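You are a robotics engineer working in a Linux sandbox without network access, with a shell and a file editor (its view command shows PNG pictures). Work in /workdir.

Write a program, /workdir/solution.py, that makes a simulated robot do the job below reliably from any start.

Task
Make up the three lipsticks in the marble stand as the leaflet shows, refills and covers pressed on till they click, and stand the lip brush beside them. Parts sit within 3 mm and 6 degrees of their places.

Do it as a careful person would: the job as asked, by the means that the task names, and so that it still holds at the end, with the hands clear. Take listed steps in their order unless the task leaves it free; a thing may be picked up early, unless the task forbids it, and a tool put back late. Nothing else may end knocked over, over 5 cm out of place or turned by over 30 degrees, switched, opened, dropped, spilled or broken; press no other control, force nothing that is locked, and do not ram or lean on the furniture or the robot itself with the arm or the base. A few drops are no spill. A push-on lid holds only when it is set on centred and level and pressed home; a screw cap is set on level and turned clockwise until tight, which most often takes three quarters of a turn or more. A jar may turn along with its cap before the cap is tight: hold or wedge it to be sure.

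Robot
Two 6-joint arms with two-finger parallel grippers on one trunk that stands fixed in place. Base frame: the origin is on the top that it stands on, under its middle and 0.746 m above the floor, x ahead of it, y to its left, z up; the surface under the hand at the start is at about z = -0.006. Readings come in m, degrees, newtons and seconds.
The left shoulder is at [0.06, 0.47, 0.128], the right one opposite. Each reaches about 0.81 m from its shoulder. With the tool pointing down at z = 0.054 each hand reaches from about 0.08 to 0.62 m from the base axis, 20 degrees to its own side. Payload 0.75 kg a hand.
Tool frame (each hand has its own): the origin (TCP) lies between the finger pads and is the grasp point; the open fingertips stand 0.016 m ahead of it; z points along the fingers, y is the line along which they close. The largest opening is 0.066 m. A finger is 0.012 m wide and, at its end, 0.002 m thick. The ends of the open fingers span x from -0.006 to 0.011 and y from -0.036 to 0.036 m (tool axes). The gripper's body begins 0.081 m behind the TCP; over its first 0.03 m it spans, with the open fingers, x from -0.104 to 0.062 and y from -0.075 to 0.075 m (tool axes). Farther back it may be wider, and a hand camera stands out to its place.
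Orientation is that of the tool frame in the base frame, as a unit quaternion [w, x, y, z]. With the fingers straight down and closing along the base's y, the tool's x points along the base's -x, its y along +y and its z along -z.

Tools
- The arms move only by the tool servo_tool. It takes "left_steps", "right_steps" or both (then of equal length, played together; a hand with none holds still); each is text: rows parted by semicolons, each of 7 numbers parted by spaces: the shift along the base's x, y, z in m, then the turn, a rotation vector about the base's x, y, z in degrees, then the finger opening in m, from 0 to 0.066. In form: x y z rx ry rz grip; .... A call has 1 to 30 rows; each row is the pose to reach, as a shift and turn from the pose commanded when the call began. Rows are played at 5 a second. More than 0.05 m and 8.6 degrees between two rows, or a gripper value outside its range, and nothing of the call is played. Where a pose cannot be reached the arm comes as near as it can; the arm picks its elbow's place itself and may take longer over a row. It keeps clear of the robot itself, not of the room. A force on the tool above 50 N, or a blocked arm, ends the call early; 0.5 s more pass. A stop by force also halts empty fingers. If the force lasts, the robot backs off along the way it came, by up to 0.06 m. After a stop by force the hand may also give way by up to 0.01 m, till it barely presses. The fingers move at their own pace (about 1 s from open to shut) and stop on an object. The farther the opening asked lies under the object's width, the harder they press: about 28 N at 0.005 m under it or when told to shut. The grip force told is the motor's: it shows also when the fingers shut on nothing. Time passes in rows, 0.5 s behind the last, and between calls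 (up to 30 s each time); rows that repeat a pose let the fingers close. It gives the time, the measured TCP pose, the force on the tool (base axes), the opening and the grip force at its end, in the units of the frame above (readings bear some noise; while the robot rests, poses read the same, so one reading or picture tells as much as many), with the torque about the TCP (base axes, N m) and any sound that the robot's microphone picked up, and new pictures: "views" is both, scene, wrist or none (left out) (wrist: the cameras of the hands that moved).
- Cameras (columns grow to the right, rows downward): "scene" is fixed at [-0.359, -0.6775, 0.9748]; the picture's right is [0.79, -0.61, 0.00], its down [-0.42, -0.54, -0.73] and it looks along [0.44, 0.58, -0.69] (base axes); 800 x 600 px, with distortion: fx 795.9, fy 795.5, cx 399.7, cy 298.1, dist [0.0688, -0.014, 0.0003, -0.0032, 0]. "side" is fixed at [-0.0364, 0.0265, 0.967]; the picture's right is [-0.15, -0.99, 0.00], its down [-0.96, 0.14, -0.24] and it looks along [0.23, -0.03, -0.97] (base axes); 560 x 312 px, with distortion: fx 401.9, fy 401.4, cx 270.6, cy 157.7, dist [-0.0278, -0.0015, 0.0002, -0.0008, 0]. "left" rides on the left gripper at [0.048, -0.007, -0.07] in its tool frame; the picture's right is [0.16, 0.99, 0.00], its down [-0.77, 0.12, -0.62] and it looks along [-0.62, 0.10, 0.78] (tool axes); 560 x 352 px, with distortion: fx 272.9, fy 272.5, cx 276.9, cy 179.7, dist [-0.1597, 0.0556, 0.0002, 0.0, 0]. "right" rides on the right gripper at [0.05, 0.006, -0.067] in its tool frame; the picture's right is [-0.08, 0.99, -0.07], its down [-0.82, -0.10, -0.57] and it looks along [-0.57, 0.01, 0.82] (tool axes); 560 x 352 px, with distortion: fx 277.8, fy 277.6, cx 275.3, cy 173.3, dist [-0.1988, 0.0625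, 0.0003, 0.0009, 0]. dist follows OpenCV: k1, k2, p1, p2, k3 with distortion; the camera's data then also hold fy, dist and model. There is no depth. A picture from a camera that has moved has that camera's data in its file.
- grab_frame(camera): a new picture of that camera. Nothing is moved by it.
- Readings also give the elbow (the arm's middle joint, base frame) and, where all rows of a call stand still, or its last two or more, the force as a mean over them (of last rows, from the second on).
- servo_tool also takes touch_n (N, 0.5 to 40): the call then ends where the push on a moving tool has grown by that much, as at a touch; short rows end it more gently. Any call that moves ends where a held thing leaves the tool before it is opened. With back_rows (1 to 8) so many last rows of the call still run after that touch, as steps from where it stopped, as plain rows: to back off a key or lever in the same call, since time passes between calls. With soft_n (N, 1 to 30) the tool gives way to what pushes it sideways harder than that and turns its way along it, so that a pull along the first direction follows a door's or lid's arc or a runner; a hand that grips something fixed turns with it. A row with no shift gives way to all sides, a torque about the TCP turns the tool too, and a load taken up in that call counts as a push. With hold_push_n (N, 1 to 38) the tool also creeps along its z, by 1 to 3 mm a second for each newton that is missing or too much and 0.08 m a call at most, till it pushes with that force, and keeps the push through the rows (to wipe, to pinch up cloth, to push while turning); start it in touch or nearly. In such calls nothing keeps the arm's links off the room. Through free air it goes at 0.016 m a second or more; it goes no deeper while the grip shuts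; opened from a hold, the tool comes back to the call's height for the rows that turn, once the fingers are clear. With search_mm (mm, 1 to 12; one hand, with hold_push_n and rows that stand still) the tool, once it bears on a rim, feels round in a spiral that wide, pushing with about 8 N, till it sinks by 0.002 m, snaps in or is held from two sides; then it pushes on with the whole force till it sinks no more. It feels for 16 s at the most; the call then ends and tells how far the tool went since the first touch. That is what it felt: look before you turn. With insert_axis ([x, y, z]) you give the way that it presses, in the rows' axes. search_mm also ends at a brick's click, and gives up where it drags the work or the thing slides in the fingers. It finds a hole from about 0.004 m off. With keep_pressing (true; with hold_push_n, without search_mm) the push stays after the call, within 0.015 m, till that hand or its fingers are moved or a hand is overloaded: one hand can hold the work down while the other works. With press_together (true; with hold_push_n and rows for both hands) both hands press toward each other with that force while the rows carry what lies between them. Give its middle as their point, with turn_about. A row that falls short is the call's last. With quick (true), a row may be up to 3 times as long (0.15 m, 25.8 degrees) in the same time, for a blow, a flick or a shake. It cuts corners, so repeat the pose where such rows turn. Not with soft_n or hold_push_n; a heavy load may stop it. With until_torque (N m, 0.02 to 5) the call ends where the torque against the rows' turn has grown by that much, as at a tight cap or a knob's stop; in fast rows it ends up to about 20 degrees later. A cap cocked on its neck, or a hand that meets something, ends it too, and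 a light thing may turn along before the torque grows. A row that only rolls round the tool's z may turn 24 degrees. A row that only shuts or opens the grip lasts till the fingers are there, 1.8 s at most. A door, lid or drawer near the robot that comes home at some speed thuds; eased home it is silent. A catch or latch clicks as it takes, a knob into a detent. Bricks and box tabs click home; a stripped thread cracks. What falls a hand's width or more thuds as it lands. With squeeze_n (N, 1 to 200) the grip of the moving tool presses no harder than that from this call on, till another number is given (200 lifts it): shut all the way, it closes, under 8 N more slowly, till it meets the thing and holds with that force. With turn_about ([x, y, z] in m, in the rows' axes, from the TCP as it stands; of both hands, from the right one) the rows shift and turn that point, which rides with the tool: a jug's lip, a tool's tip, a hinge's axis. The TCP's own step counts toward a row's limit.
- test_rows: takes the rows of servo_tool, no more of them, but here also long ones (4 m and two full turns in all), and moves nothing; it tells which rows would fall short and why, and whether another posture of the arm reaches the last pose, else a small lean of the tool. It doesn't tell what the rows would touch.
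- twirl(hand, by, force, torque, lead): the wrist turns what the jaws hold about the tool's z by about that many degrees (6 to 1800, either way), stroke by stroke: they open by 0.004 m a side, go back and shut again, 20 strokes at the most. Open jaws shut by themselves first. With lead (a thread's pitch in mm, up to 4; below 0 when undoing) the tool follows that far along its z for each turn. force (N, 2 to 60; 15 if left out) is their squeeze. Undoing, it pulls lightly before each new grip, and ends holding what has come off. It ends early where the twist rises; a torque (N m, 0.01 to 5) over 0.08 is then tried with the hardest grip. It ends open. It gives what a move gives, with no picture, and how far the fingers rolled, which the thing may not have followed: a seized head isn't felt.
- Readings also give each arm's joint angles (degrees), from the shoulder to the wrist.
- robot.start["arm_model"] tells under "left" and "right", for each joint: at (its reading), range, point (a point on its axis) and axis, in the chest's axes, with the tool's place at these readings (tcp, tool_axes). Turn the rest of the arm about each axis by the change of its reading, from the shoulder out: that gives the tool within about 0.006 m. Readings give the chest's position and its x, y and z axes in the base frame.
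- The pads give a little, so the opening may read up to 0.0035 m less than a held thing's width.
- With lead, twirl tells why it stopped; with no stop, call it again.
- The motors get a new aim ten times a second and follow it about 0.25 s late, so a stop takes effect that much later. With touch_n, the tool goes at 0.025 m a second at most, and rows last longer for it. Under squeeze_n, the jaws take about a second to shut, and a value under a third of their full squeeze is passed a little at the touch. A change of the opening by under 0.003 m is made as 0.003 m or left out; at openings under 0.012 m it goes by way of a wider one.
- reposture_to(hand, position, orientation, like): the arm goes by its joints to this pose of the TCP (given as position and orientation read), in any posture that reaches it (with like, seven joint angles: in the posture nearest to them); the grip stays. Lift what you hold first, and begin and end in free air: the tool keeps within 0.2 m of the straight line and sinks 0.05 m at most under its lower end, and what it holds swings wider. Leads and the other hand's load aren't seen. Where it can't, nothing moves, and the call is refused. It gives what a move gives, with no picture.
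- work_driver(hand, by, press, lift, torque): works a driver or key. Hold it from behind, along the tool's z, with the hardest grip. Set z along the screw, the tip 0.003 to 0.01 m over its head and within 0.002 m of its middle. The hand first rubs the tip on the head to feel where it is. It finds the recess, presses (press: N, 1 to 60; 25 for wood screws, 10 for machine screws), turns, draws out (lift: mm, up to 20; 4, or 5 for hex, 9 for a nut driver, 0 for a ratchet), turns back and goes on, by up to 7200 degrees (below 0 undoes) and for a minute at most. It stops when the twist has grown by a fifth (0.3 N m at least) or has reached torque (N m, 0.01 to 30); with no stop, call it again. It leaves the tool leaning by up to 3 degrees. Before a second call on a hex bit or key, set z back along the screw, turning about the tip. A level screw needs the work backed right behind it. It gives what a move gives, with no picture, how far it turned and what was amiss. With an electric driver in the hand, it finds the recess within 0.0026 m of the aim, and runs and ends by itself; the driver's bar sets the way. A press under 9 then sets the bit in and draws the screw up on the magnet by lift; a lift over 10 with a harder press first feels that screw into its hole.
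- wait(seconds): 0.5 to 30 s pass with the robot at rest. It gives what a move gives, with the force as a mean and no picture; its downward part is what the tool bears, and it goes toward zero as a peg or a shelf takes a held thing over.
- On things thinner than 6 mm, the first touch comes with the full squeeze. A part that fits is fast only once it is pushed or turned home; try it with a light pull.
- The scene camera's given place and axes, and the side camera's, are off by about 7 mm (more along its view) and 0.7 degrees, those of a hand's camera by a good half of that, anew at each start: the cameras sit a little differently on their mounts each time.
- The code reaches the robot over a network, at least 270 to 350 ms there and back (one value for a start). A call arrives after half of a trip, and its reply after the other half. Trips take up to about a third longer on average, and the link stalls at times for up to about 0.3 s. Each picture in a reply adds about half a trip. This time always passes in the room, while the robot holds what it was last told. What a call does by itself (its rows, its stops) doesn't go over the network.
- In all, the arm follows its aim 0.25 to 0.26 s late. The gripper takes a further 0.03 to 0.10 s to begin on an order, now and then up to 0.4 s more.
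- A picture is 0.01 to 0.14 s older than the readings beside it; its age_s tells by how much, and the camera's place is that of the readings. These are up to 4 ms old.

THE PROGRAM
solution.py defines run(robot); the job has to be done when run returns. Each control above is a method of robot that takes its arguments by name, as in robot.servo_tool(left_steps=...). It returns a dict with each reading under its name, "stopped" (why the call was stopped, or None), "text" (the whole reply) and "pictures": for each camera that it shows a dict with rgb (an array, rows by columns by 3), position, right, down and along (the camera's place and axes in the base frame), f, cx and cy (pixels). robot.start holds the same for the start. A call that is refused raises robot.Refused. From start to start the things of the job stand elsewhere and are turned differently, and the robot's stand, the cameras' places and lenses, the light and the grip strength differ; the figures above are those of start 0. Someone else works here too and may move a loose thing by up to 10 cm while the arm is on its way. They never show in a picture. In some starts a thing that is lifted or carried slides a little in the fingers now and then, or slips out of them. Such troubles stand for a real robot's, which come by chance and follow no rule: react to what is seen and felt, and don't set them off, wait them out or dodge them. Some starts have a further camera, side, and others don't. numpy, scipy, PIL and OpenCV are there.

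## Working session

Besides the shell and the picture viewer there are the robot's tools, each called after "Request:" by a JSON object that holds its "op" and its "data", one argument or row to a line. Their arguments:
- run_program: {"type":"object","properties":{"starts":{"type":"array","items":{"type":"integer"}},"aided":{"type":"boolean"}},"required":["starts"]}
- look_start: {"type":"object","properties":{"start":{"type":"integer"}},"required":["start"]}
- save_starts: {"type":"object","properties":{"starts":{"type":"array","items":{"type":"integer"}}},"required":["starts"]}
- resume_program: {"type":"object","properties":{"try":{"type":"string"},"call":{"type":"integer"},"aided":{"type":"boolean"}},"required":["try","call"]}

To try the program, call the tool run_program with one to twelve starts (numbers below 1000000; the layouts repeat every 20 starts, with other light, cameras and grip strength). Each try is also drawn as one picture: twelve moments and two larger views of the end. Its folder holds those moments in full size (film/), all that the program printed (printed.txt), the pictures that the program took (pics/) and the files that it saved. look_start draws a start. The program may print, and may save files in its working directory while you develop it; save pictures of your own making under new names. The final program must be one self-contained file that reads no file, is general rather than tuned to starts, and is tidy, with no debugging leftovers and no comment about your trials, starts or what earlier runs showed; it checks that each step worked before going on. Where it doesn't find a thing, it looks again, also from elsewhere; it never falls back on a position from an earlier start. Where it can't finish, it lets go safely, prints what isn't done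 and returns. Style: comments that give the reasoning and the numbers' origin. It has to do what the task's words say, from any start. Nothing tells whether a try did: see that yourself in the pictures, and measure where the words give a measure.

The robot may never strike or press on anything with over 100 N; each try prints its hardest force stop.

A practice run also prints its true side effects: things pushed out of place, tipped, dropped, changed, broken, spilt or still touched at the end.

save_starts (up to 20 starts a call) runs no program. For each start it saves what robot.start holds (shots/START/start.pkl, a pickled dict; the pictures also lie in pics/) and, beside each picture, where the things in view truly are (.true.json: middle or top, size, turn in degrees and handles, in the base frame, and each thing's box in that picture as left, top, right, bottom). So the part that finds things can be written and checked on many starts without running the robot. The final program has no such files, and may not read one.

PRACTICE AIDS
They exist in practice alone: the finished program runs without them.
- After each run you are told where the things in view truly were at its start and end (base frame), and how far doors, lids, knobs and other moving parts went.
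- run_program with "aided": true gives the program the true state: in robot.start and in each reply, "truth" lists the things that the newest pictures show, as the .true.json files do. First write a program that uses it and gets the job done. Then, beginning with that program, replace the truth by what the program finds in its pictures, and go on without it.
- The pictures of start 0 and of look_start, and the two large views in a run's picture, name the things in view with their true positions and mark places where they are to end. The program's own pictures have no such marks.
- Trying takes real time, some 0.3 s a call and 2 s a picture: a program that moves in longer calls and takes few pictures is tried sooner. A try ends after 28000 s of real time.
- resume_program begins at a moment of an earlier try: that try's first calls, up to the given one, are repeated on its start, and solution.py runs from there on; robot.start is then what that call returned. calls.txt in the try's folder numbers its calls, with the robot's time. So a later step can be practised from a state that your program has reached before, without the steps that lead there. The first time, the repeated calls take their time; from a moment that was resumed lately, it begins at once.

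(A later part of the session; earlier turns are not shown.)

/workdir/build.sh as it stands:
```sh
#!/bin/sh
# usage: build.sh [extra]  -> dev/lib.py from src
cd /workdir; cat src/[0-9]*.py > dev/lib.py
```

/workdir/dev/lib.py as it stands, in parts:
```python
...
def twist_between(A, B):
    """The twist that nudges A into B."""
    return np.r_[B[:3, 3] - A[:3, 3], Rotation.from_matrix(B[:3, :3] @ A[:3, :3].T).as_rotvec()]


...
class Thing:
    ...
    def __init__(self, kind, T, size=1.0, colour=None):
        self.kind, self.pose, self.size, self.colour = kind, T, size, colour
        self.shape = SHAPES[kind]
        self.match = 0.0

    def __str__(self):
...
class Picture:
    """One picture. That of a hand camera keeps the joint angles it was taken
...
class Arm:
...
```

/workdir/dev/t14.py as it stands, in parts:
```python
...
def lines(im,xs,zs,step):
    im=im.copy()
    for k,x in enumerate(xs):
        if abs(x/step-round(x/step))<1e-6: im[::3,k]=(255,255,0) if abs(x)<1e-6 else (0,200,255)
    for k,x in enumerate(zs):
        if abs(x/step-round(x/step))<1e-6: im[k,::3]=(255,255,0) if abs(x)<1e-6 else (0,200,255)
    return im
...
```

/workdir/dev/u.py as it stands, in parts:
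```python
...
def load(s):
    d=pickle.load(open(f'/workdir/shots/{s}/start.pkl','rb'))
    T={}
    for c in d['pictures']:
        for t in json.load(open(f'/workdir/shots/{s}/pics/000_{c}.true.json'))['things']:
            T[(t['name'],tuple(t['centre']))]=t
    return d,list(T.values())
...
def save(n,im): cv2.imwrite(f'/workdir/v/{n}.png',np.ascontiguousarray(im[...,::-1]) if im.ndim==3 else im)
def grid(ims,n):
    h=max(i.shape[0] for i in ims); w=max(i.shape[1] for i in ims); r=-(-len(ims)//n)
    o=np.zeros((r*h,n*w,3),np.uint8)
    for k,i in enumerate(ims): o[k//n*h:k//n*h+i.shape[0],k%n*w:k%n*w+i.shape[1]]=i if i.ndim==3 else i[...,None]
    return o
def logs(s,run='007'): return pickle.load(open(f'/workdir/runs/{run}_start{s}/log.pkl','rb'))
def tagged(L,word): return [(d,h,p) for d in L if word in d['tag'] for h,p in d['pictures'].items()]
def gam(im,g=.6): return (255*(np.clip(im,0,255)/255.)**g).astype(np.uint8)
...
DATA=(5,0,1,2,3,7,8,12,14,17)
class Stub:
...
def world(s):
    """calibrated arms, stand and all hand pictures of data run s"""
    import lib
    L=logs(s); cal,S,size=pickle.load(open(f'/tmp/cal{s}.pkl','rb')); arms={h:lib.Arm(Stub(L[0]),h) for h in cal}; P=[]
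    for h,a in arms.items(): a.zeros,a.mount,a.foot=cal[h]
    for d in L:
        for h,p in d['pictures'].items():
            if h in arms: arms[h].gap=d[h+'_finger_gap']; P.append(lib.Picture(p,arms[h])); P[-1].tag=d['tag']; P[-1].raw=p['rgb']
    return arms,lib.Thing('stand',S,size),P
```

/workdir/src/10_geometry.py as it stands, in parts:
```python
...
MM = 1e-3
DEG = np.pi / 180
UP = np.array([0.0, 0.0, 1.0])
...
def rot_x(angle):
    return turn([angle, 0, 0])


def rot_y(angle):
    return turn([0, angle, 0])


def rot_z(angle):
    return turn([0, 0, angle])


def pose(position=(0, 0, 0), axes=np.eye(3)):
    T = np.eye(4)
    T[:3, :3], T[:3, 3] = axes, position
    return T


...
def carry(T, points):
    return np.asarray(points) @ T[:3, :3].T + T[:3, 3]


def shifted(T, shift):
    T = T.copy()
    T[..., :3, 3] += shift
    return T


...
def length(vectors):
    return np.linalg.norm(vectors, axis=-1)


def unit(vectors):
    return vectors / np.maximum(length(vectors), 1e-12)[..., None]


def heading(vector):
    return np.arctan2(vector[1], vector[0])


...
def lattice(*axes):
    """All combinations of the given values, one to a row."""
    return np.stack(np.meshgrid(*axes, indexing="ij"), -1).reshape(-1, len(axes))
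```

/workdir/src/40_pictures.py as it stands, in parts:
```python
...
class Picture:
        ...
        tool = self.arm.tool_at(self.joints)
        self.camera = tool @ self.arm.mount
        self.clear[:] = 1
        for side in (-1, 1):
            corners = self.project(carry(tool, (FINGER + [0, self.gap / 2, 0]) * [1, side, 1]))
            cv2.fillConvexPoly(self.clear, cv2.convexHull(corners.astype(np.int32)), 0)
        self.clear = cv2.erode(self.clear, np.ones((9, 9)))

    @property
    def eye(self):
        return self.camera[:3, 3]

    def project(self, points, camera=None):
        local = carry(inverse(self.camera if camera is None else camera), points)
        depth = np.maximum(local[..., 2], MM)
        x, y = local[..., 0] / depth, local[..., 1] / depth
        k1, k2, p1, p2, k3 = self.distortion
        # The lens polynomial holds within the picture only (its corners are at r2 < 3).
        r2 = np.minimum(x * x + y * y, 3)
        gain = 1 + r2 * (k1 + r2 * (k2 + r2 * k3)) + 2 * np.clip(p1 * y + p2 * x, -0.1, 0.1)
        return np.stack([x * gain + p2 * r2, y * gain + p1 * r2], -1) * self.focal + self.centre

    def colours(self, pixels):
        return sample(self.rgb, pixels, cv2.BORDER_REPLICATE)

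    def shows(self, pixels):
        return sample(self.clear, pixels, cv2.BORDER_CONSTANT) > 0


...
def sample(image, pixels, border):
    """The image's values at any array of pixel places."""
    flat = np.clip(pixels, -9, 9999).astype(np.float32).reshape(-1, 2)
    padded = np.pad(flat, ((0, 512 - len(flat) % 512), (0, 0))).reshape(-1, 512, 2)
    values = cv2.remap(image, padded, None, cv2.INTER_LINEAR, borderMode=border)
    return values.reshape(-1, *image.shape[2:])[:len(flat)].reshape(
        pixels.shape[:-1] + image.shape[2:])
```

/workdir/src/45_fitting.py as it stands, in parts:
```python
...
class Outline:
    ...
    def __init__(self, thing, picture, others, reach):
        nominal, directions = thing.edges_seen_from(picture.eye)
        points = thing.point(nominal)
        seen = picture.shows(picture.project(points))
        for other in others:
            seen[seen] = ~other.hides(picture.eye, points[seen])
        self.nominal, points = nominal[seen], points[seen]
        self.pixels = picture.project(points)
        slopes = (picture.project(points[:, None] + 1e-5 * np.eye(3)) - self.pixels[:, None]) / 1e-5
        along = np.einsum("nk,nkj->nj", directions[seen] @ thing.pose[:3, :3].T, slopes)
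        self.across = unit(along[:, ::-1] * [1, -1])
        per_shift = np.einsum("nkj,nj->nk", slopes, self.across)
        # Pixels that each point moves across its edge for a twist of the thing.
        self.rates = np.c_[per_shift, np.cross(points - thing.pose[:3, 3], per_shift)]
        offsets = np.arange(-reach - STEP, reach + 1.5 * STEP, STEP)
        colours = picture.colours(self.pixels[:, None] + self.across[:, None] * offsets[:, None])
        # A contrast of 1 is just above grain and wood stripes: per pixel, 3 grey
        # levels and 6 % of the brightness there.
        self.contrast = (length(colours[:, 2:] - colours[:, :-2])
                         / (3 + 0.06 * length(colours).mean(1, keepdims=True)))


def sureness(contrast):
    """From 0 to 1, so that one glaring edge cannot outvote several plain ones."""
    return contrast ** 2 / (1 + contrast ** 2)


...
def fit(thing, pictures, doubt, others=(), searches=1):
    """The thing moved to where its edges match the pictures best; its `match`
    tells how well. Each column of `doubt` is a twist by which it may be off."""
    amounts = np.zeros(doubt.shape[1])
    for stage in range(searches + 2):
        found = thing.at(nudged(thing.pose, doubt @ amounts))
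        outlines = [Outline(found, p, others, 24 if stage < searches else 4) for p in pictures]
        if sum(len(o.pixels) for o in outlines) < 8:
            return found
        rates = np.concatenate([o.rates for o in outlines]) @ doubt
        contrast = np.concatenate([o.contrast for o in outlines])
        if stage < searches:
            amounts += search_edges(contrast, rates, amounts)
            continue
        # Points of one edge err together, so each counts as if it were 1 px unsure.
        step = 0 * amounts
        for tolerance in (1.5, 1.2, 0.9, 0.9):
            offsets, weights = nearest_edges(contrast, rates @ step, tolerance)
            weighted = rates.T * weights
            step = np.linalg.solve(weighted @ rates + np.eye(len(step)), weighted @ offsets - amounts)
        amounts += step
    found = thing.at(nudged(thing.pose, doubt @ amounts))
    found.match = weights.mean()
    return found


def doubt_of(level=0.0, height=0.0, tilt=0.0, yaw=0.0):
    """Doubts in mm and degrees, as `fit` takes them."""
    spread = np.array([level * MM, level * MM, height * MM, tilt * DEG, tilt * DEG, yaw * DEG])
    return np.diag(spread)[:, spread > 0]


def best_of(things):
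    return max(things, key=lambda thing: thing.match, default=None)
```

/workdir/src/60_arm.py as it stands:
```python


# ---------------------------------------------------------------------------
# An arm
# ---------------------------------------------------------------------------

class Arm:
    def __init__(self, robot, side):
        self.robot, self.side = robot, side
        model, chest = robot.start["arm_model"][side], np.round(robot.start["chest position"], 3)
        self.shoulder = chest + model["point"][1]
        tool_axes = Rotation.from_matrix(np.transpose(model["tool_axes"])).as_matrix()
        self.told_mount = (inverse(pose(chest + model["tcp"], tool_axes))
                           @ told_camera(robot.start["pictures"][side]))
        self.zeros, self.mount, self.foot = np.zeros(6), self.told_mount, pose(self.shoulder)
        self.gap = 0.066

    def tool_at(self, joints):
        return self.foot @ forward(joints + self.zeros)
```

View /workdir/v/a.png

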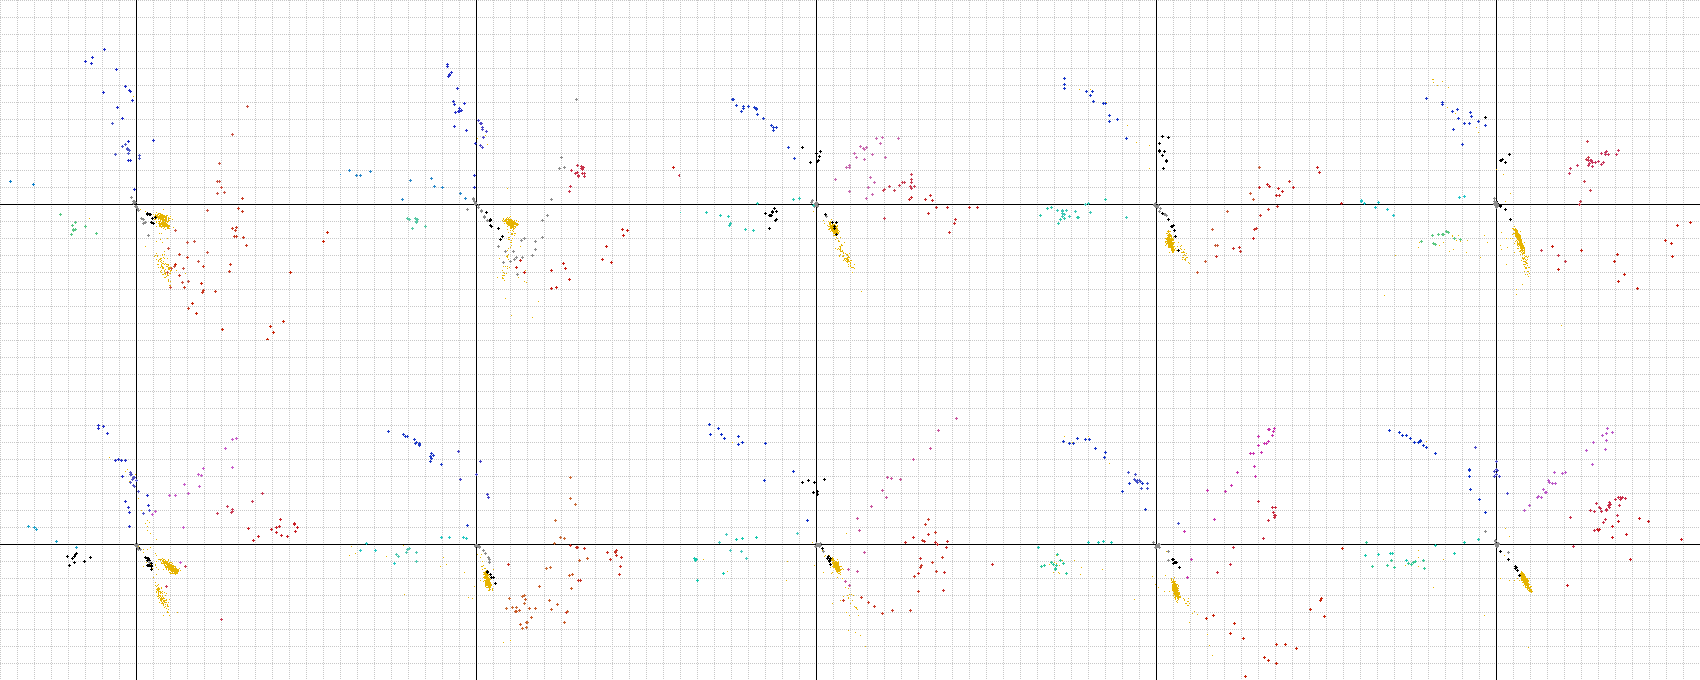

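```bash
cd /workdir && cat > src/30_shapes.py <<'EOF'


# ---------------------------------------------------------------------------
# Shapes. A thing is a few square or round solids, with marks on them: points
# along its edges, and points on its faces that tell their paint.
# ---------------------------------------------------------------------------

# A round side makes an edge only where it turns away from the eye.
ROUND, SHARP, LACQUER, WAX, GOLD, BLACK = range(6)


class Shape:
    """Built in mm, kept in m. A mark is a row of: place, direction, the outward
    normals of the two faces that meet there, and its sort."""

    def __init__(self, spacing):
        self.spacing = spacing
        self.solids = []
        self.marks = np.zeros((0, 13))

    def _add(self, places, direction, face_a, face_b, sort):
        columns = np.broadcast_arrays(places * MM, direction, face_a, face_b)
        self.marks = np.r_[self.marks, np.c_[np.hstack(columns), np.full(len(places), sort)]]
        return self

    def line(self, a, b, face_a=UP, face_b=UP, sort=SHARP):
        a, b = np.array(a, float), np.array(b, float)
        count = max(1, round(length(b - a) / self.spacing / (1 if sort <= SHARP else 2)))
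        shares = (np.arange(count) + 1)[:, None] / (count + 1)
        return self._add(a + (b - a) * shares, unit(b - a), face_a, face_b, sort)

    def square(self, half_x, half_y, z, facing, x=0, y=0, drawn=False):
        """A level rim. `facing` is 1 or -1 on a top or bottom and 0 for a band
        round the sides; a `drawn` one lies within the top or bottom."""
        corners = np.array([[1, 1, 0], [-1, 1, 0], [-1, -1, 0], [1, -1, 0]]) * [half_x, half_y, 0]
        for a, b in zip(corners, np.roll(corners, -1, 0)):
            side = unit(a + b)
            self.line(a + [x, y, z], b + [x, y, z],
                      facing * UP if drawn else side, facing * UP if facing else side)
        return self

    def circle(self, radius, z, facing, x=0, drawn=False):
        sides = spokes(max(8, round(2 * np.pi * radius / self.spacing)))
        return self._add(sides * radius + [x, 0, z], np.cross(UP, sides),
                         facing * UP if drawn else sides, facing * UP if facing else sides, SHARP)

    def solid(self, half_x, half_y, low, high, is_round=False):
        self.solids.append((UP * (low + high) / 2 * MM,
                            np.array([half_x, half_y, (high - low) / 2]) * MM, is_round))
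        return self

    def block(self, half_x, half_y, low, high, paint=None):
        for sx, sy in itertools.product((-1, 1), repeat=2):
            self.line([sx * half_x, sy * half_y, low], [sx * half_x, sy * half_y, high],
                      np.array([sx, 0, 0]), np.array([0, sy, 0]))
        for side, share in itertools.product(spokes(4), (-0.6, 0, 0.6)) if paint else ():
            foot = (side + share * np.cross(UP, side)) * half_x
            self.line(foot + low * UP, foot + high * UP, side, side, paint)
        return self.solid(half_x, half_y, low, high)

    def end(self, half, z, facing, paint):
        spread = np.array([-0.6, 0, 0.6]) * half
        return self._add(lattice(spread, spread, [z]), UP, facing * UP, facing * UP, paint)

    def rod(self, low_radius, high_radius, low, high, paint=None):
        half_step = rot_z(np.pi / 24)
        for number, side in enumerate(spokes(24)):
            ends = side * low_radius + low * UP, side * high_radius + high * UP
            self.line(*ends, half_step @ side, half_step.T @ side, ROUND)
            if paint and number % 4 == 0:
                self.line(*ends, side, side, paint)
        for share in (0.25, 0.75) if low_radius != high_radius else (0.5,):
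            radius, z = low_radius + share * (high_radius - low_radius), low + share * (high - low)
            half = min(share, 1 - share) * (high - low)
            self.solid(radius, radius, z - half, z + half, is_round=True)
        return self


def spokes(count):
    angles = np.arange(count) * 2 * np.pi / count
    return np.c_[np.cos(angles), np.sin(angles), np.zeros(count)]


class Thing:
    """A shape at a pose. `size` is this set's factor on the nominal measures."""

    def __init__(self, kind, T, size=1.0, colour=None):
        self.kind, self.pose, self.size, self.colour = kind, T, size, colour
        self.shape = SHAPES[kind]
        self.match = 0.0

    def __str__(self):
        return f"{self.colour} {self.kind}" if self.colour else self.kind

    @property
    def place(self):
        return self.pose[:3, 3]

    def at(self, T):
        return Thing(self.kind, T, self.size, self.colour)

    def point(self, nominal):
        return carry(self.pose, np.asarray(nominal) * self.size)

    def nominal(self, points):
        return (points - self.place) @ self.pose[:3, :3] / self.size

    def distance(self, points):
        """How far each point is from the surface; negative inside."""
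        local = self.nominal(points)
        nearest = np.inf
        for middle, half, is_round in self.shape.solids:
            beyond = abs(local - middle) - half
            if is_round:
                beyond = np.stack([length(local[..., :2]) - half[0], beyond[..., 2]], -1)
            nearest = np.minimum(
                nearest, length(np.maximum(beyond, 0)) + np.minimum(beyond.max(-1), 0))
        return nearest * self.size

    def hides(self, eye, points, swell=-0.4 * MM):
        """Which points it hides from the eye. It is shrunk a little so that it
        does not hide its own marks."""
        start = self.nominal(eye)
        rays = self.nominal(points) - start + 1e-12
        hidden = np.zeros(len(points), bool)
        for middle, half, is_round in self.shape.solids:
            a, b = (middle - half - swell - start) / rays, (middle + half + swell - start) / rays
            enter = np.maximum(np.minimum(a, b).max(1), 0)
            leave = np.minimum(np.maximum(a, b).min(1), 1)
            hit = enter < leave
            if is_round:
                closest = np.clip(-(rays[:, :2] @ start[:2]) / length(rays[:, :2]) ** 2, enter, leave)
                hit &= length(start[:2] + rays[:, :2] * closest[:, None]) < half[0] + swell
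            hidden |= hit
        return hidden

    def marks_seen_from(self, eye, others=()):
        """Nominal places, directions in the room and sorts of the marks in sight."""
        marks = self.shape.marks
        sight, sorts = unit(self.nominal(eye) - marks[:, :3]), marks[:, 12]
        a, b = (sight * marks[:, 6:9]).sum(1), (sight * marks[:, 9:12]).sum(1)
        # Paint seen at a grazing angle is blurred into what lies beside it.
        marks = marks[np.select([sorts == ROUND, sorts == SHARP],
                                [a * b < 0, np.maximum(a, b) > 0], a > 0.3)]
        for thing in (self, *others):
            marks = marks[~thing.hides(eye, self.point(marks[:, :3]))]
        return marks[:, :3], marks[:, 3:6] @ self.pose[:3, :3].T, marks[:, 12].astype(int)
EOF
cat > src/35_measures.py <<'EOF'


# ---------------------------------------------------------------------------
# The set's design, in mm, measured in calibrated close-ups. All of it grows by
# one factor, which the stand tells. A part's origin is its middle and its z
# points up once it is in its place; a block's origin is the middle of its top.
# ---------------------------------------------------------------------------

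STAND_HALF, STAND_HEIGHT = (85, 35), 30
POCKETS, BRUSH_HOLE = (-60, -18, 24), 62.5          # along the stand
RACK_HALF, RACK_HEIGHT = (88, 24), 20
RACK_HOLES = (-66, -22, 22, 66)


def stand_shape():
    shape = Shape(5).block(*STAND_HALF, -STAND_HEIGHT, 0).square(*STAND_HALF, 0, 1)
    for x in POCKETS:
        shape.square(13.2, 13.2, 0, 1, x=x, drawn=True)
    return shape.circle(5.6, 0, 1, x=BRUSH_HOLE, drawn=True)


def rack_shape():
    shape = Shape(5).block(*RACK_HALF, -RACK_HEIGHT, 0).square(*RACK_HALF, 0, 1)
    for x in RACK_HOLES:
        shape.circle(6.5, 0, 1, x=x, drawn=True)
    return shape


SHAPES = {
    "stand": stand_shape(),
    "rack": rack_shape(),
    # A lacquered body under a gold collar with a round bore.
    "case": (Shape(2.5).block(12, 12, -19.5, 10.5, LACQUER).end(12, -19.5, -1, LACQUER)
             .square(12, 12, -19.5, -1).square(12, 12, 10.5, 1)
             .block(9.5, 9.5, 10.5, 19.5, GOLD).square(9.5, 9.5, 10.5, 0).square(9.5, 9.5, 19.5, 1)
             .circle(6.5, 19.5, 1, drawn=True)),
    # A lacquered cap with a gold band round its mouth.
    "cover": (Shape(2.5).block(12, 12, -23, 26, LACQUER).end(12, 26, 1, LACQUER).square(12, 12, 26, 1)
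              .block(12, 12, -26, -23, GOLD).square(12, 12, -23, 0).square(12, 12, -26, -1)
              .square(10, 10, -26, -1, drawn=True).end(10, -26, -1, BLACK)),
    # A gold stem, a sleeve in the wax's shade, a gold ring and the wax.
    "refill": (Shape(2).rod(5.8, 5.8, -27.5, -9.5, GOLD).circle(5.8, -27.5, -1)
               .rod(7.5, 7.5, -9.5, 7.5, WAX).circle(7.5, -9.5, -1).circle(7.5, 7.5, 1)
               .circle(6, 9.5, 0).rod(6, 6, 9.5, 22, WAX)
               .solid(4.5, 4.5, 22, 26, is_round=True).end(4, 26, 1, WAX)),
    "brush": (Shape(3).rod(4.5, 6.2, -53.5, 15, BLACK).rod(5, 5, 15, 37, GOLD).circle(5.5, 15, 1)
              .rod(4, 3, 37, 52)),
}

# A finger's cross-sections, as the other hand's camera shows them (tool axes, mm):
# z, x from and to, y from and to (beyond half the opening).
FINGER_SECTIONS = np.array([[15.5, -1, 9, 0, 1.5], [-33, -20, 22, 3.5, 23], [-52, -27, 27, 5, 26],
                            [-80, -24, 24, 6, 26]])
FINGER = np.concatenate([lattice(s[1:3], s[3:5], s[:1]) for s in FINGER_SECTIONS]) * MM
EOF
python - <<'EOF'
s=open('src/45_fitting.py').read()
a=s.index("        nominal, directions = thing.edges"); b=s.index("        slopes = (picture")
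s=s[:a]+'''        nominal, directions, sorts = thing.marks_seen_from(picture.eye, others)
        pixels = picture.project(thing.point(nominal))
        shown = picture.shows(pixels)
        seen, painted = shown & (sorts <= SHARP), shown & (sorts > SHARP)
        self.shades, self.paints = picture.colours(pixels[painted]) / picture.white, sorts[painted]
        self.nominal, self.pixels = nominal[seen], pixels[seen]
        points = thing.point(self.nominal)
'''+s[b:]
s=s.replace("directions[seen] @ thing.pose[:3, :3].T","directions[seen]").replace("thing.pose[:3, 3]","thing.place")
s=s.replace('''    found.match = weights.mean()
''','''    found.match = weights.mean()
    shades = np.concatenate([o.shades for o in outlines])
    paints = np.concatenate([o.paints for o in outlines])
    if len(paints):
        agreement = paint_likeness(shades)[paints - LACQUER, np.arange(len(paints))]
        found.match += 0.25 * (agreement.mean() - found.match)
    if (paints <= WAX).any():
        found.shade = np.median(shades[paints <= WAX], axis=0)
''')
open('src/45_fitting.py','w').write(s)
s=open('src/30_shapes.py').read()
s=s.replace("        self.match = 0.0\n","        self.match, self.shade = 0.0, np.ones(3)\n")
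open('src/30_shapes.py','w').write(s)
s=open('src/40_pictures.py').read()
s=s.replace('''    def project(self''','''    @property
    def white(self):
        return self.arm.white

    def project(self''')
s+='''

def tint(shades):
    """Red and blue against green, as logarithms: the same in light and in shadow."""
    red, green, blue = np.moveaxis(np.log(shades + 0.04), -1, 0)
    return red - green, blue - green


def ramp(value, zero, one):
    return np.clip((value - zero) / (one - zero), 0, 1)


def whiteness(shades):
    return ramp(np.hypot(*tint(shades)), 0.14, 0.05) * ramp(shades[..., 1], 0.25, 0.4)


def paint_likeness(shades):
    """From 0 to 1 for lacquer, wax, gold and black. Shades are relative to the
    marble. Wood has a little more red than green, and less blue."""
    red, blue = tint(shades)
    lit = ramp(shades.max(-1), 0.08, 0.14)
    cool = ramp(np.maximum(blue - 2 * red, -2 * red), 0.08, 0.2) * lit
    wax = ramp(red + 1.2 * blue, 0.2, 0.35) * ramp(red - 0.4 * blue, 0, 0.08) * lit
    return np.array([np.maximum(cool, whiteness(shades)), wax, ramp(blue, -0.1, -0.3) * (1 - wax),
                     ramp(shades.max(-1), 0.4, 0.2) * (1 - wax)])
'''
open('src/40_pictures.py','w').write(s)
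s=open('src/60_arm.py').read()
s=s.replace("        self.gap = 0.066\n","        self.gap = 0.066\n        self.white = np.full(3, 160.0)\n")
open('src/60_arm.py','w').write(s)
s=open('dev/u.py').read()
s=s.replace("    return arms,lib.Thing('stand',S,size),P","""    S=lib.Thing('stand',S,size)
    for a in arms.values(): a.white=np.median([lib.marble_colour(S,p) for p in P if p.tag=='cal '+a.side],0)
    return arms,S,P""")
open('dev/u.py','w').write(s)
EOF
cat > src/50_stand.py <<'EOF'


# ---------------------------------------------------------------------------
# Finding the stand and the rack
# ---------------------------------------------------------------------------

def top_face(kind, x, y):
    """Whether these points (mm) lie on a block's top and not in its holes."""
    if kind == "rack":
        half, holes = RACK_HALF, [np.hypot(x - at, y) < 7 for at in RACK_HOLES]
    else:
        half, holes = STAND_HALF, [np.maximum(abs(x - at), abs(y)) < 13 for at in POCKETS]
        holes.append(np.hypot(x - BRUSH_HOLE, y) < 6)
    return (abs(x) < half[0]) & (abs(y) < half[1]) & ~np.any(holes, axis=0)


def spot_block(kind, pictures, top, sizes):
    """Where the pictures look most like a block whose top is at height `top`.

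    They are laid onto that plane and searched for a face that is brighter than
    its holes and than its shaded sides. Marble stands out from wood in blue."""
    cell = 2 * MM
    xs, ys = np.arange(-0.1, 0.7, cell), np.arange(-0.45, 0.45, cell)
    inflow = np.zeros((len(xs), len(ys)), np.float32)
    for picture in pictures:
        pixels = picture.project(lattice(xs, ys, [top])).reshape(len(xs), len(ys), 2)
        light = np.log(picture.colours(pixels)[..., 2 if kind == "stand" else 0] + 20)
        slope = np.stack(np.gradient(cv2.GaussianBlur(light, (0, 0), 1)), -1)
        slope *= (picture.shows(pixels) / (length(slope) + 0.06))[..., None]
        # Summed over a face, this is how much of its border brightens inward.
        inflow -= np.gradient(slope[..., 0], axis=0) + np.gradient(slope[..., 1], axis=1)
    span = np.arange(-52, 53) * cell
    best = (-np.inf,)
    for size, yaw in itertools.product(sizes, np.arange(0, 360, 4) * DEG):
        x, y, _ = (lattice(span, span, [0]) @ rot_z(yaw) / (size * MM)).T
        face = top_face(kind, x, y).reshape(len(span), -1).astype(np.float32)
        scores = cv2.matchTemplate(inflow, face, cv2.TM_CCORR)
        i, j = np.unravel_index(scores.argmax(), scores.shape)
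        best = max(best, (scores[i, j] / size, xs[i] - span[0], ys[j] - span[0], yaw, size))
    _, x, y, yaw, size = best
    return Thing(kind, pose([x, y, top], rot_z(yaw)), size)


def spot_stand(picture, top, sizes):
    """The stand as one uncalibrated picture has it. Its two ends look much
    alike, so it is fitted both ways round."""
    rough = spot_block("stand", [picture], top, sizes)
    ways = rough, rough.at(rough.pose @ pose(axes=rot_z(np.pi)))
    return best_of(fit(way, [picture], stand_doubt(way, picture), searches=2) for way in ways)


def stand_doubt(stand, picture):
    """A single picture fixes the line of sight, but less so the distance and tilt."""
    return np.c_[doubt_of(1.5, 1.5, 2.5, 2), np.r_[8 * MM * unit(stand.place - picture.eye), 0, 0, 0]]


def marble_colour(stand, picture):
    """What white looks like to this camera."""
    pixels = picture.project(stand.point(lattice(np.arange(-80, 81, 5), [-28, -21, 21, 28], [0]) * MM))
    return np.median(picture.colours(pixels)[picture.shows(pixels)], axis=0)
EOF
cat > src/52_parts.py <<'EOF'


# ---------------------------------------------------------------------------
# Finding the small parts: seeds where the pictures agree on a paint or on sharp
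# detail, then a search through the ways in which a part can rest there.
# ---------------------------------------------------------------------------

def resting_ways(kind):
    """Axes of a part that stands, leans on a board's edge, lies or is upside down."""
    ways = {"case": ((0, 90, 15), (15, 360, 20), (90, 360, 15), (180, 90, 15)),
            "cover": ((0, 90, 15), (90, 360, 10), (180, 90, 15)),
            "refill": ((0, 1, 1), (90, 360, 10)),
            "brush": ((0, 1, 1), (90, 360, 6))}[kind]
    return [rot_z(yaw * DEG) @ rot_y(tilt * DEG)
            for tilt, period, step in ways for yaw in range(0, period, step)]


def edge_cues(rgb, count=8):
    """Sureness of an edge at each pixel, for `count` directions across it."""
    down, right = np.gradient(rgb, axis=(0, 1))
    floor = 3 + 0.06 * cv2.blur(length(rgb), (9, 9))
    return np.array([sureness(length(c * right + s * down) / floor)
                     for c, s, _ in spokes(2 * count)[:count].astype(np.float32)])


class Patch:
    """What a picture shows round a place, at about 1.2 mm to a pixel, as cues:
    eight directions of edges and the four paints."""
    HALF = 64

    def __init__(self, picture, place):
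        self.picture, self.middle = picture, picture.project(place)
        self.zoom = 1.2 * MM * picture.focal[0] / length(place - picture.eye)
        span = np.arange(-self.HALF, self.HALF + 1)
        pixels = self.middle + self.zoom * np.stack(np.meshgrid(span, span), -1)
        rgb = picture.colours(pixels)
        # Edges are widened to bridge the search's steps. Less than the usual share
        # of a cue counts against a pose; what is out of sight counts for nothing.
        edges = [cv2.GaussianBlur(cv2.dilate(cue, None), (0, 0), 0.8) for cue in edge_cues(rgb)]
        self.cues = (np.r_[edges, paint_likeness(rgb / picture.white)] - 0.3) * picture.shows(pixels)

    def _index(self, points):
        column, row = np.rint((self.picture.project(points) - self.middle) / self.zoom).astype(int).T
        return row * self.cues.shape[2] + column

    def support(self, thing, shifts, others):
        """The mean cue under the thing's marks, for each shift of it."""
        nominal, directions, sorts = thing.marks_seen_from(self.picture.eye, others)
        points = thing.point(nominal)
        along = self.picture.project(points + MM * directions) - self.picture.project(points)
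        across = np.rint(heading(along.T) / np.pi * 8).astype(int) + 4
        cue = np.where(sorts <= SHARP, across % 8, 8 + sorts - LACQUER)
        start = cue * self.cues[0].size + self.cues[0].size // 2 + self._index(points)
        under = self.cues.take(start + self._index(thing.place + shifts)[:, None], mode="clip")
        return under.sum(1) / (len(points) + 5)


def views_of(place, pictures, others, most=7):
    """The nearest pictures that show a place from above."""
    around = place + spokes(4) * 12 * MM
    good = [p for p in pictures if p.shows(p.project(around)).all() and unit(p.eye - place)[2] > 0.35
            and not any(other.hides(p.eye, around).all() for other in others)]
    return sorted(good, key=lambda p: length(p.eye - place))[:most]


def recognise(kinds, place, size, pictures, others):
    """The part of one of these kinds that fits best within 12 mm of a place."""
    pictures = views_of(place, pictures, others)
    if len(pictures) < 2:
        return None
    others = [other for other in others if other.distance(place) < 60 * MM]
    patches = [Patch(picture, place) for picture in pictures[:5]]
    level = np.arange(-12.5, 13, 2.5)
    shifts = lattice(level, level, np.arange(-12, 13, 4)) * MM
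    found = []
    for kind in kinds:
        guesses = []
        for axes in resting_ways(kind):
            # The seed of a refill is in its coloured end, that of the brush in its handle.
            middle = place + axes[:, 2] * {"refill": -9, "brush": 8}.get(kind, 0) * MM
            guess = Thing(kind, pose(middle, axes), size)
            support = sum(patch.support(guess, shifts, others) for patch in patches)
            guesses.append((support.max(), guess.at(shifted(guess.pose, shifts[support.argmax()]))))
        guesses.sort(key=lambda guess: -guess[0])
        found += [fit(guess, pictures, doubt_of(1.5, 2.5, 5, 5), others) for _, guess in guesses[:4]]
    return fit(best_of(found), pictures, doubt_of(1, 1.5, 4, 3), others)


def seeds(pictures, table, blocks):
    """(kinds, place) for each spot above the table at which the pictures agree."""
    xs, ys = np.arange(0, 0.6, 4 * MM), np.arange(-0.42, 0.42, 4 * MM)
    zs = table + np.arange(7, 64, 8) * MM
    points = lattice(xs, ys, zs)
    votes, voters = np.zeros((len(points), 4), np.float32), np.zeros(len(points), np.float32)
    for picture in pictures:
        lacquer, wax, _, black = paint_likeness(picture.rgb / picture.white)
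        # Corners and rims have edges in all directions; wood stripes in only one.
        detail = 4 * np.min([cv2.GaussianBlur(cue, (0, 0), 5) for cue in edge_cues(picture.rgb, 4)], 0)
        pixels = picture.project(points)
        seen = picture.shows(pixels) & (unit(picture.eye - points)[:, 2] > 0.45)
        for block in blocks:
            seen[seen] = ~block.hides(picture.eye, points[seen], 2 * MM)
        cues = np.stack([lacquer, wax, black * (1 - lacquer), np.minimum(detail, 1)], -1)
        votes[seen] += sample(cues.astype(np.float32), pixels[seen], cv2.BORDER_REPLICATE)
        voters += seen
    shares = (votes / np.maximum(voters + 0.5, 3)[:, None]).reshape(len(xs), len(ys), len(zs), 4)
    found = []
    for cue, kinds, blur, most in ((0, ("case", "cover"), 1.5, 9), (1, ("refill",), 1, 5),
                                   (2, ("brush",), 0.7, 3), (3, ("case",), 1, 6)):
        share = gaussian_filter(shares[..., cue], (blur, blur, 0.7), mode="nearest")
        if cue == 3:
            # A standing white case takes on the table's tint. Its collar gives it
            # away, 39 mm up; the seed goes 16 mm under that.
            share = share[..., 4:5] * (np.arange(len(zs)) == 2)
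        peaks = np.flatnonzero((share == maximum_filter(share, (11, 11, 15))) & (share > 0.25))
        found += [(kinds, points[i]) for i in sorted(peaks, key=lambda i: -share.flat[i])[:most]]
    return found
EOF
sed -i 's/^from scipy.ndimage import .*/from scipy.ndimage import gaussian_filter, gaussian_filter1d, maximum_filter, maximum_filter1d/' src/10_geometry.py; ./build.sh; cd dev; cat > t19.py <<'EOF'
from t14 import *
ims=[]; us=np.arange(-230,230,.5); vs=np.arange(320,-20,-.5)
for s in (14,5):
    arms,S,P=world(s); T=load(s)[1]; st=[t for t in T if 'marble' in t['name']][0]; off=S.place-[*st['centre'][:2],st['foot_top_z'][1]]
    lf=[t for t in T if 'leaflet' in t['name']][0]; Lf=pose([*lf['centre'][:2],lf['foot_top_z'][0]]+off,rot_z(lf['yaw']*DEG))@pose([0,-.0965,0],rot_x(62*DEG))
    for p in [p for p in P if p.tag=='leaf right'][:1]+[p for p in P if p.tag=='leaf left'][:1]:
        ims.append(lines(gam(p.colours(p.project(carry(Lf,lattice([0],vs,us)[:,::-1]*MM))).reshape(len(vs),-1,3)/p.white*230,.9),us,vs,50))
save('a',grid(ims,2))
EOF
python t19.py
```

```text
(no output)
```

View /workdir/v/a.png

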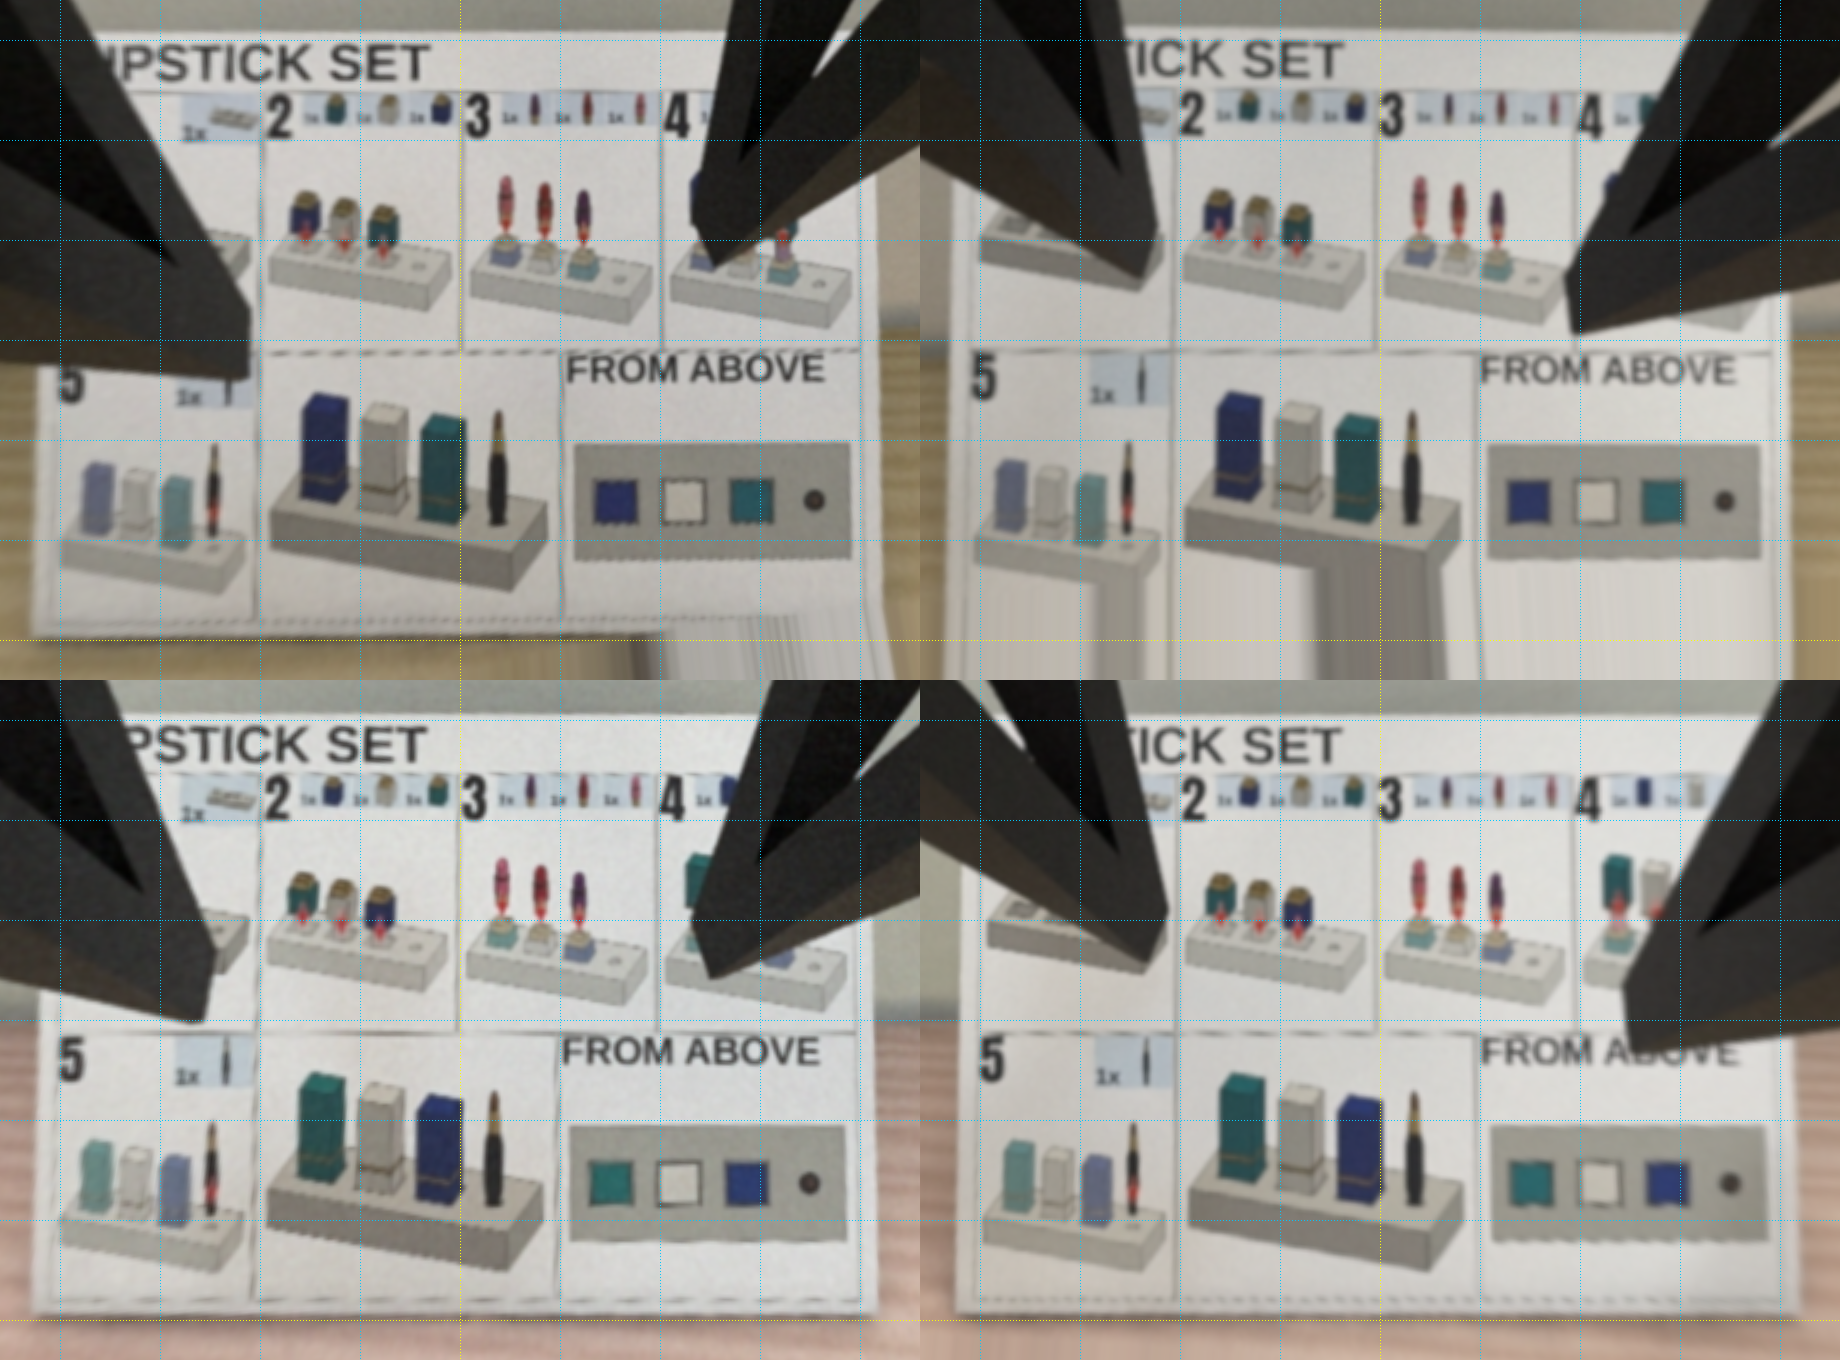

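```bash
cd /workdir && python - <<'EOF'
s=open('src/35_measures.py').read()
s=s.replace('''SHAPES = {
''','''# The leaflet is an A3 sheet that leans back. Measured from its middle: the three
# covers in its view from above, and the three refills in its third step.
LEAFLET_HALF, LEAFLET_SLOPE = (210, 150), 62 * DEG
DRAWN_COVERS = ((75.5, -84), (109.5, -84), (143.5, -84))
DRAWN_REFILLS = ((21.5, 71), (41, 67.5), (60, 64))


def leaflet_shape():
    shape = Shape(8).solid(*LEAFLET_HALF, -100, 0).square(*LEAFLET_HALF, 0, 1, drawn=True)
    for x, y in DRAWN_COVERS:
        shape.square(11, 11, 0, 1, x, y, drawn=True)
    return shape.square(69, 29, 0, 1, 124, -84, drawn=True)


SHAPES = {
    "leaflet": leaflet_shape(),
''')
open('src/35_measures.py','w').write(s)
open('src/52_parts.py','a').write('''

def find_parts(pictures, size, table, blocks):
    """The parts that the pictures show, the best match for each spot."""
    found = [recognise(kinds, place, size, pictures, blocks)
             for kinds, place in seeds(pictures, table, blocks)]
    parts = []
    for part in sorted(filter(None, found), key=lambda part: -part.match):
        if part.match > 0.2 and all(other.distance(part.place) > 4 * MM for other in parts):
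            parts.append(part)
    return parts
''')
EOF
cat > src/53_leaflet.py <<'EOF'


# ---------------------------------------------------------------------------
# The leaflet
# ---------------------------------------------------------------------------

def spot_leaflet(pictures, table):
    """The leaflet, as a white sheet that faces the robot with wood before and beside its foot."""
    upright = pose(axes=rot_z(-np.pi / 2) @ rot_x(LEAFLET_SLOPE)) @ pose([0, LEAFLET_HALF[1] * MM, 0])
    across = np.arange(-195, 196, 39)
    paper = carry(upright, lattice(across, [-141, -125, -40], [0]) * MM)
    wood = np.r_[lattice([-12, -30], across, [0]), lattice([0, 15, 30, 45], [-230, 230], [0])] * MM
    feet = lattice(np.arange(0.25, 0.65, 0.01), np.arange(-0.3, 0.3, 0.015), [table])
    whites = [whiteness(p.rgb / p.white).astype(np.float32) - 0.4 for p in pictures]
    best = (-np.inf,)
    for yaw in np.arange(-24, 25, 3) * DEG:
        scores = 0
        for picture, white in zip(pictures, whites):
            for sign, points in ((1, paper), (-1, wood)):
                pixels = picture.project(feet[:, None] + points @ rot_z(yaw).T)
                scores += sign * sample(white * picture.clear, pixels, cv2.BORDER_CONSTANT).sum(1)
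        best = max(best, (scores.max(), yaw, scores.argmax()))
    return Thing("leaflet", pose(feet[best[2]], rot_z(best[1])) @ upright)


def drawn_shades(leaflet, picture, places, half):
    """The ink at these places of the sheet against its paper; None if they are not in sight."""
    span = np.linspace(-half, half, 15)
    spots = np.c_[places, np.zeros(len(places))][:, None] + lattice(span, span, [0])
    inked = picture.project(leaflet.point(spots * MM))
    blank = picture.project(leaflet.point((spots + [0, 25 if places[0][1] > 0 else 43, 0]) * MM))
    if not (picture.shows(inked).all() and picture.shows(blank).all()):
        return None
    paper = np.median(picture.colours(blank), axis=(0, 1))
    # A drawn refill is thin: the fifth of the spot with the least green is its ink.
    return [ink[ink[:, 1] <= np.percentile(ink[:, 1], 20)].mean(0) / paper
            for ink in picture.colours(inked)]
EOF
./build.sh; cd dev; cat > t20.py <<'EOF'
from u import *
from lib import *
import time,sys
f3=lambda c:'(%.2f %.2f %.2f)'%(*tint(c),c[1])
for s in DATA:
    arms,S,P=world(s); T=load(s)[1]; st=[t for t in T if 'marble' in t['name']][0]; off=S.place-[*st['centre'][:2],st['foot_top_z'][1]]; table=S.place[2]-.03*S.size
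    lf=[t for t in T if 'leaflet' in t['name']][0]; Lf=pose([*lf['centre'][:2],lf['foot_top_z'][0]]+off,rot_z(lf['yaw']*DEG))@pose([0,-.0965,0],rot_x(62*DEG))@pose([0,.1525,0])
    L=logs(s); a=Arm(Stub(L[0]),'right'); U=[Picture(p,a) for d,h,p in tagged(L,'over right')+tagged(L,'survey right')[1:2]]; a.white=marble_colour(spot_stand(U[0],.024,[1]),U[0])
    r=spot_leaflet(U,-.006); t0=time.time()
    V=[p for p in P if p.tag[:3] in('sur','ove')]; l=spot_leaflet(V,table); l=fit(l,V,doubt_of(10,2,1,2),[S],2)
    e=lambda l:(twist_between(Lf,l.pose)[[0,1,5]]/[MM,MM,DEG]).round()
    rk=fit(spot_block('rack',V,table+.02*S.size,[S.size]),V,doubt_of(2,1,0,2),[S]); tr=[t for t in T if 'rack' in t['name']][0]
    print(s,'rough',e(r),'fine',e(l),'%.2f'%l.match,'rack %.2f'%rk.match,((rk.place-off-[*tr['centre'][:2],tr['foot_top_z'][1]])*1e3).round(1),'%.1fs'%(time.time()-t0))
    for pl,hf in((DRAWN_COVERS,5),(DRAWN_REFILLS,8)):
      for p in [p for p in P if 'leaf' in p.tag][:3]:
        c=drawn_shades(fit(l,[p],doubt_of(2,2,.5,.5)),p,pl,hf)
        if c: print('   ',*map(f3,c),end='')
        if c and hf==5: break
    print()
    pickle.dump((l.pose,rk.pose),open(f'/tmp/blocks{s}.pkl','wb'))
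EOF
time python t20.py
```

```text
5 rough [ -4. -11.   4.] fine [ 0.  2. -0.] 0.71 rack 0.55 [1.1 1.2 1. ] 1.7s
    (-0.78 0.07 0.42) (0.02 -0.04 0.84) (-0.21 0.62 0.24)    (0.48 0.08 0.36) (0.57 -0.01 0.26) (0.24 0.20 0.27)    (0.55 0.15 0.33) (0.73 0.08 0.21) (0.33 0.30 0.22)    (0.60 0.17 0.30) (0.83 0.12 0.18) (0.37 0.36 0.20)
0 rough [-28.  -6.   0.] fine [-0.  2.  0.] 0.61 rack 0.60 [0.9 1.3 0.3] 1.8s
    (-0.26 0.62 0.22) (0.02 -0.05 0.82) (-0.84 0.04 0.40)    (0.48 0.12 0.34) (0.57 0.03 0.25) (0.24 0.19 0.28)    (0.48 0.09 0.37) (0.60 0.03 0.25) (0.29 0.24 0.26)    (0.57 0.11 0.32) (0.72 0.02 0.21) (0.33 0.30 0.22)
1 rough [ 11. -33.   7.] fine [-0. -3. -0.] 0.62 rack 0.66 [-0.2 -1.3  1.1] 1.9s
    (-0.19 0.54 0.23) (0.02 -0.05 0.84) (-0.70 0.02 0.41)    (0.44 0.11 0.37) (0.51 0.05 0.27) (0.22 0.18 0.30)    (0.52 0.13 0.35) (0.64 0.08 0.24) (0.29 0.27 0.25)    (0.58 0.14 0.31) (0.80 0.08 0.19) (0.36 0.34 0.19)
2 rough [ -1. -68.   1.] fine [-2.  1.  0.] 0.61 rack 0.53 [0.1 1.3 0.2] 1.8s
    (-0.12 0.55 0.22) (0.03 -0.04 0.82) (-0.57 0.09 0.39)    (0.42 -0.01 0.28) (0.20 0.15 0.29) (0.35 0.05 0.40)    (0.53 0.01 0.27) (0.26 0.22 0.26) (0.47 0.10 0.36)    (0.68 0.00 0.21) (0.32 0.29 0.21) (0.55 0.13 0.30)
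3 rough [17. -3.  0.] fine [ 0. -3. -0.] 0.67 rack 0.57 [ 0.4 -1.  -0.4] 1.9s
    (-0.76 0.13 0.39) (0.04 -0.06 0.82) (-0.13 0.65 0.22)    (0.25 0.18 0.28) (0.55 -0.09 0.26) (0.45 0.03 0.36)    (0.30 0.21 0.24) (0.64 -0.10 0.23) (0.50 0.04 0.33)    (0.34 0.29 0.20) (0.73 -0.11 0.19) (0.55 0.07 0.28)
7 rough [ 21. -99.  18.] fine [ 0. -4. -0.] 0.64 rack 0.68 [-0.3 -1.3  0.3] 1.8s
    (-0.69 0.07 0.41) (0.02 -0.05 0.83) (-0.17 0.57 0.24)    (0.48 0.09 0.35) (0.59 0.01 0.24) (0.26 0.24 0.26)    (0.46 0.09 0.36) (0.56 0.03 0.26) (0.28 0.22 0.26)    (0.54 0.11 0.33) (0.71 0.03 0.22) (0.36 0.30 0.22)
8 rough [-4.  7.  1.] fine [-0. -1. -1.] 0.62 rack 0.60 [-0.1 -0.3 -0.4] 1.9s
    (-0.10 0.66 0.21) (0.02 -0.05 0.83) (-0.71 0.14 0.39)    (0.58 -0.13 0.22) (0.45 -0.01 0.35) (0.28 0.20 0.23)    (0.49 -0.10 0.25) (0.41 0.00 0.36) (0.22 0.16 0.26)    (0.56 -0.12 0.23) (0.46 0.01 0.33) (0.27 0.22 0.23)
12 rough [-24.  22.   1.] fine [-1.  1.  0.] 0.64 rack 0.66 [-0.6  1.6  0.3] 1.8s
    (-0.22 0.51 0.23) (0.02 -0.04 0.82) (-0.69 0.02 0.38)    (0.39 0.09 0.37) (0.44 0.03 0.28) (0.15 0.13 0.30)    (0.52 0.13 0.32) (0.70 0.09 0.20) (0.31 0.30 0.22)    (0.54 0.14 0.30) (0.77 0.08 0.17) (0.33 0.35 0.18)
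14 rough [-5.  8.  4.] fine [ 1. -0. -0.] 0.63 rack 0.54 [ 0.2 -0.1  2.2] 1.8s
    (-0.16 0.57 0.22) (0.03 -0.04 0.83) (-0.63 0.08 0.40)    (0.39 0.06 0.37) (0.46 -0.04 0.28) (0.20 0.16 0.28)    (0.44 0.03 0.34) (0.59 -0.09 0.22) (0.30 0.23 0.21)    (0.46 0.02 0.30) (0.67 -0.11 0.19) (0.34 0.27 0.19)
17 rough [ -4. -17.  -1.] fine [-1. -1. -0.] 0.53 rack 0.64 [ 0.8 -0.1 -0.1] 1.8s
    (-0.84 0.05 0.40) (0.02 -0.05 0.82) (-0.22 0.65 0.22)    (0.63 -0.01 0.21) (0.31 0.24 0.23) (0.52 0.10 0.34)    (0.92 0.04 0.17) (0.44 0.39 0.18) (0.67 0.17 0.27)
real	0m23.483s
user	0m28.904s
sys	0m0.246s
```

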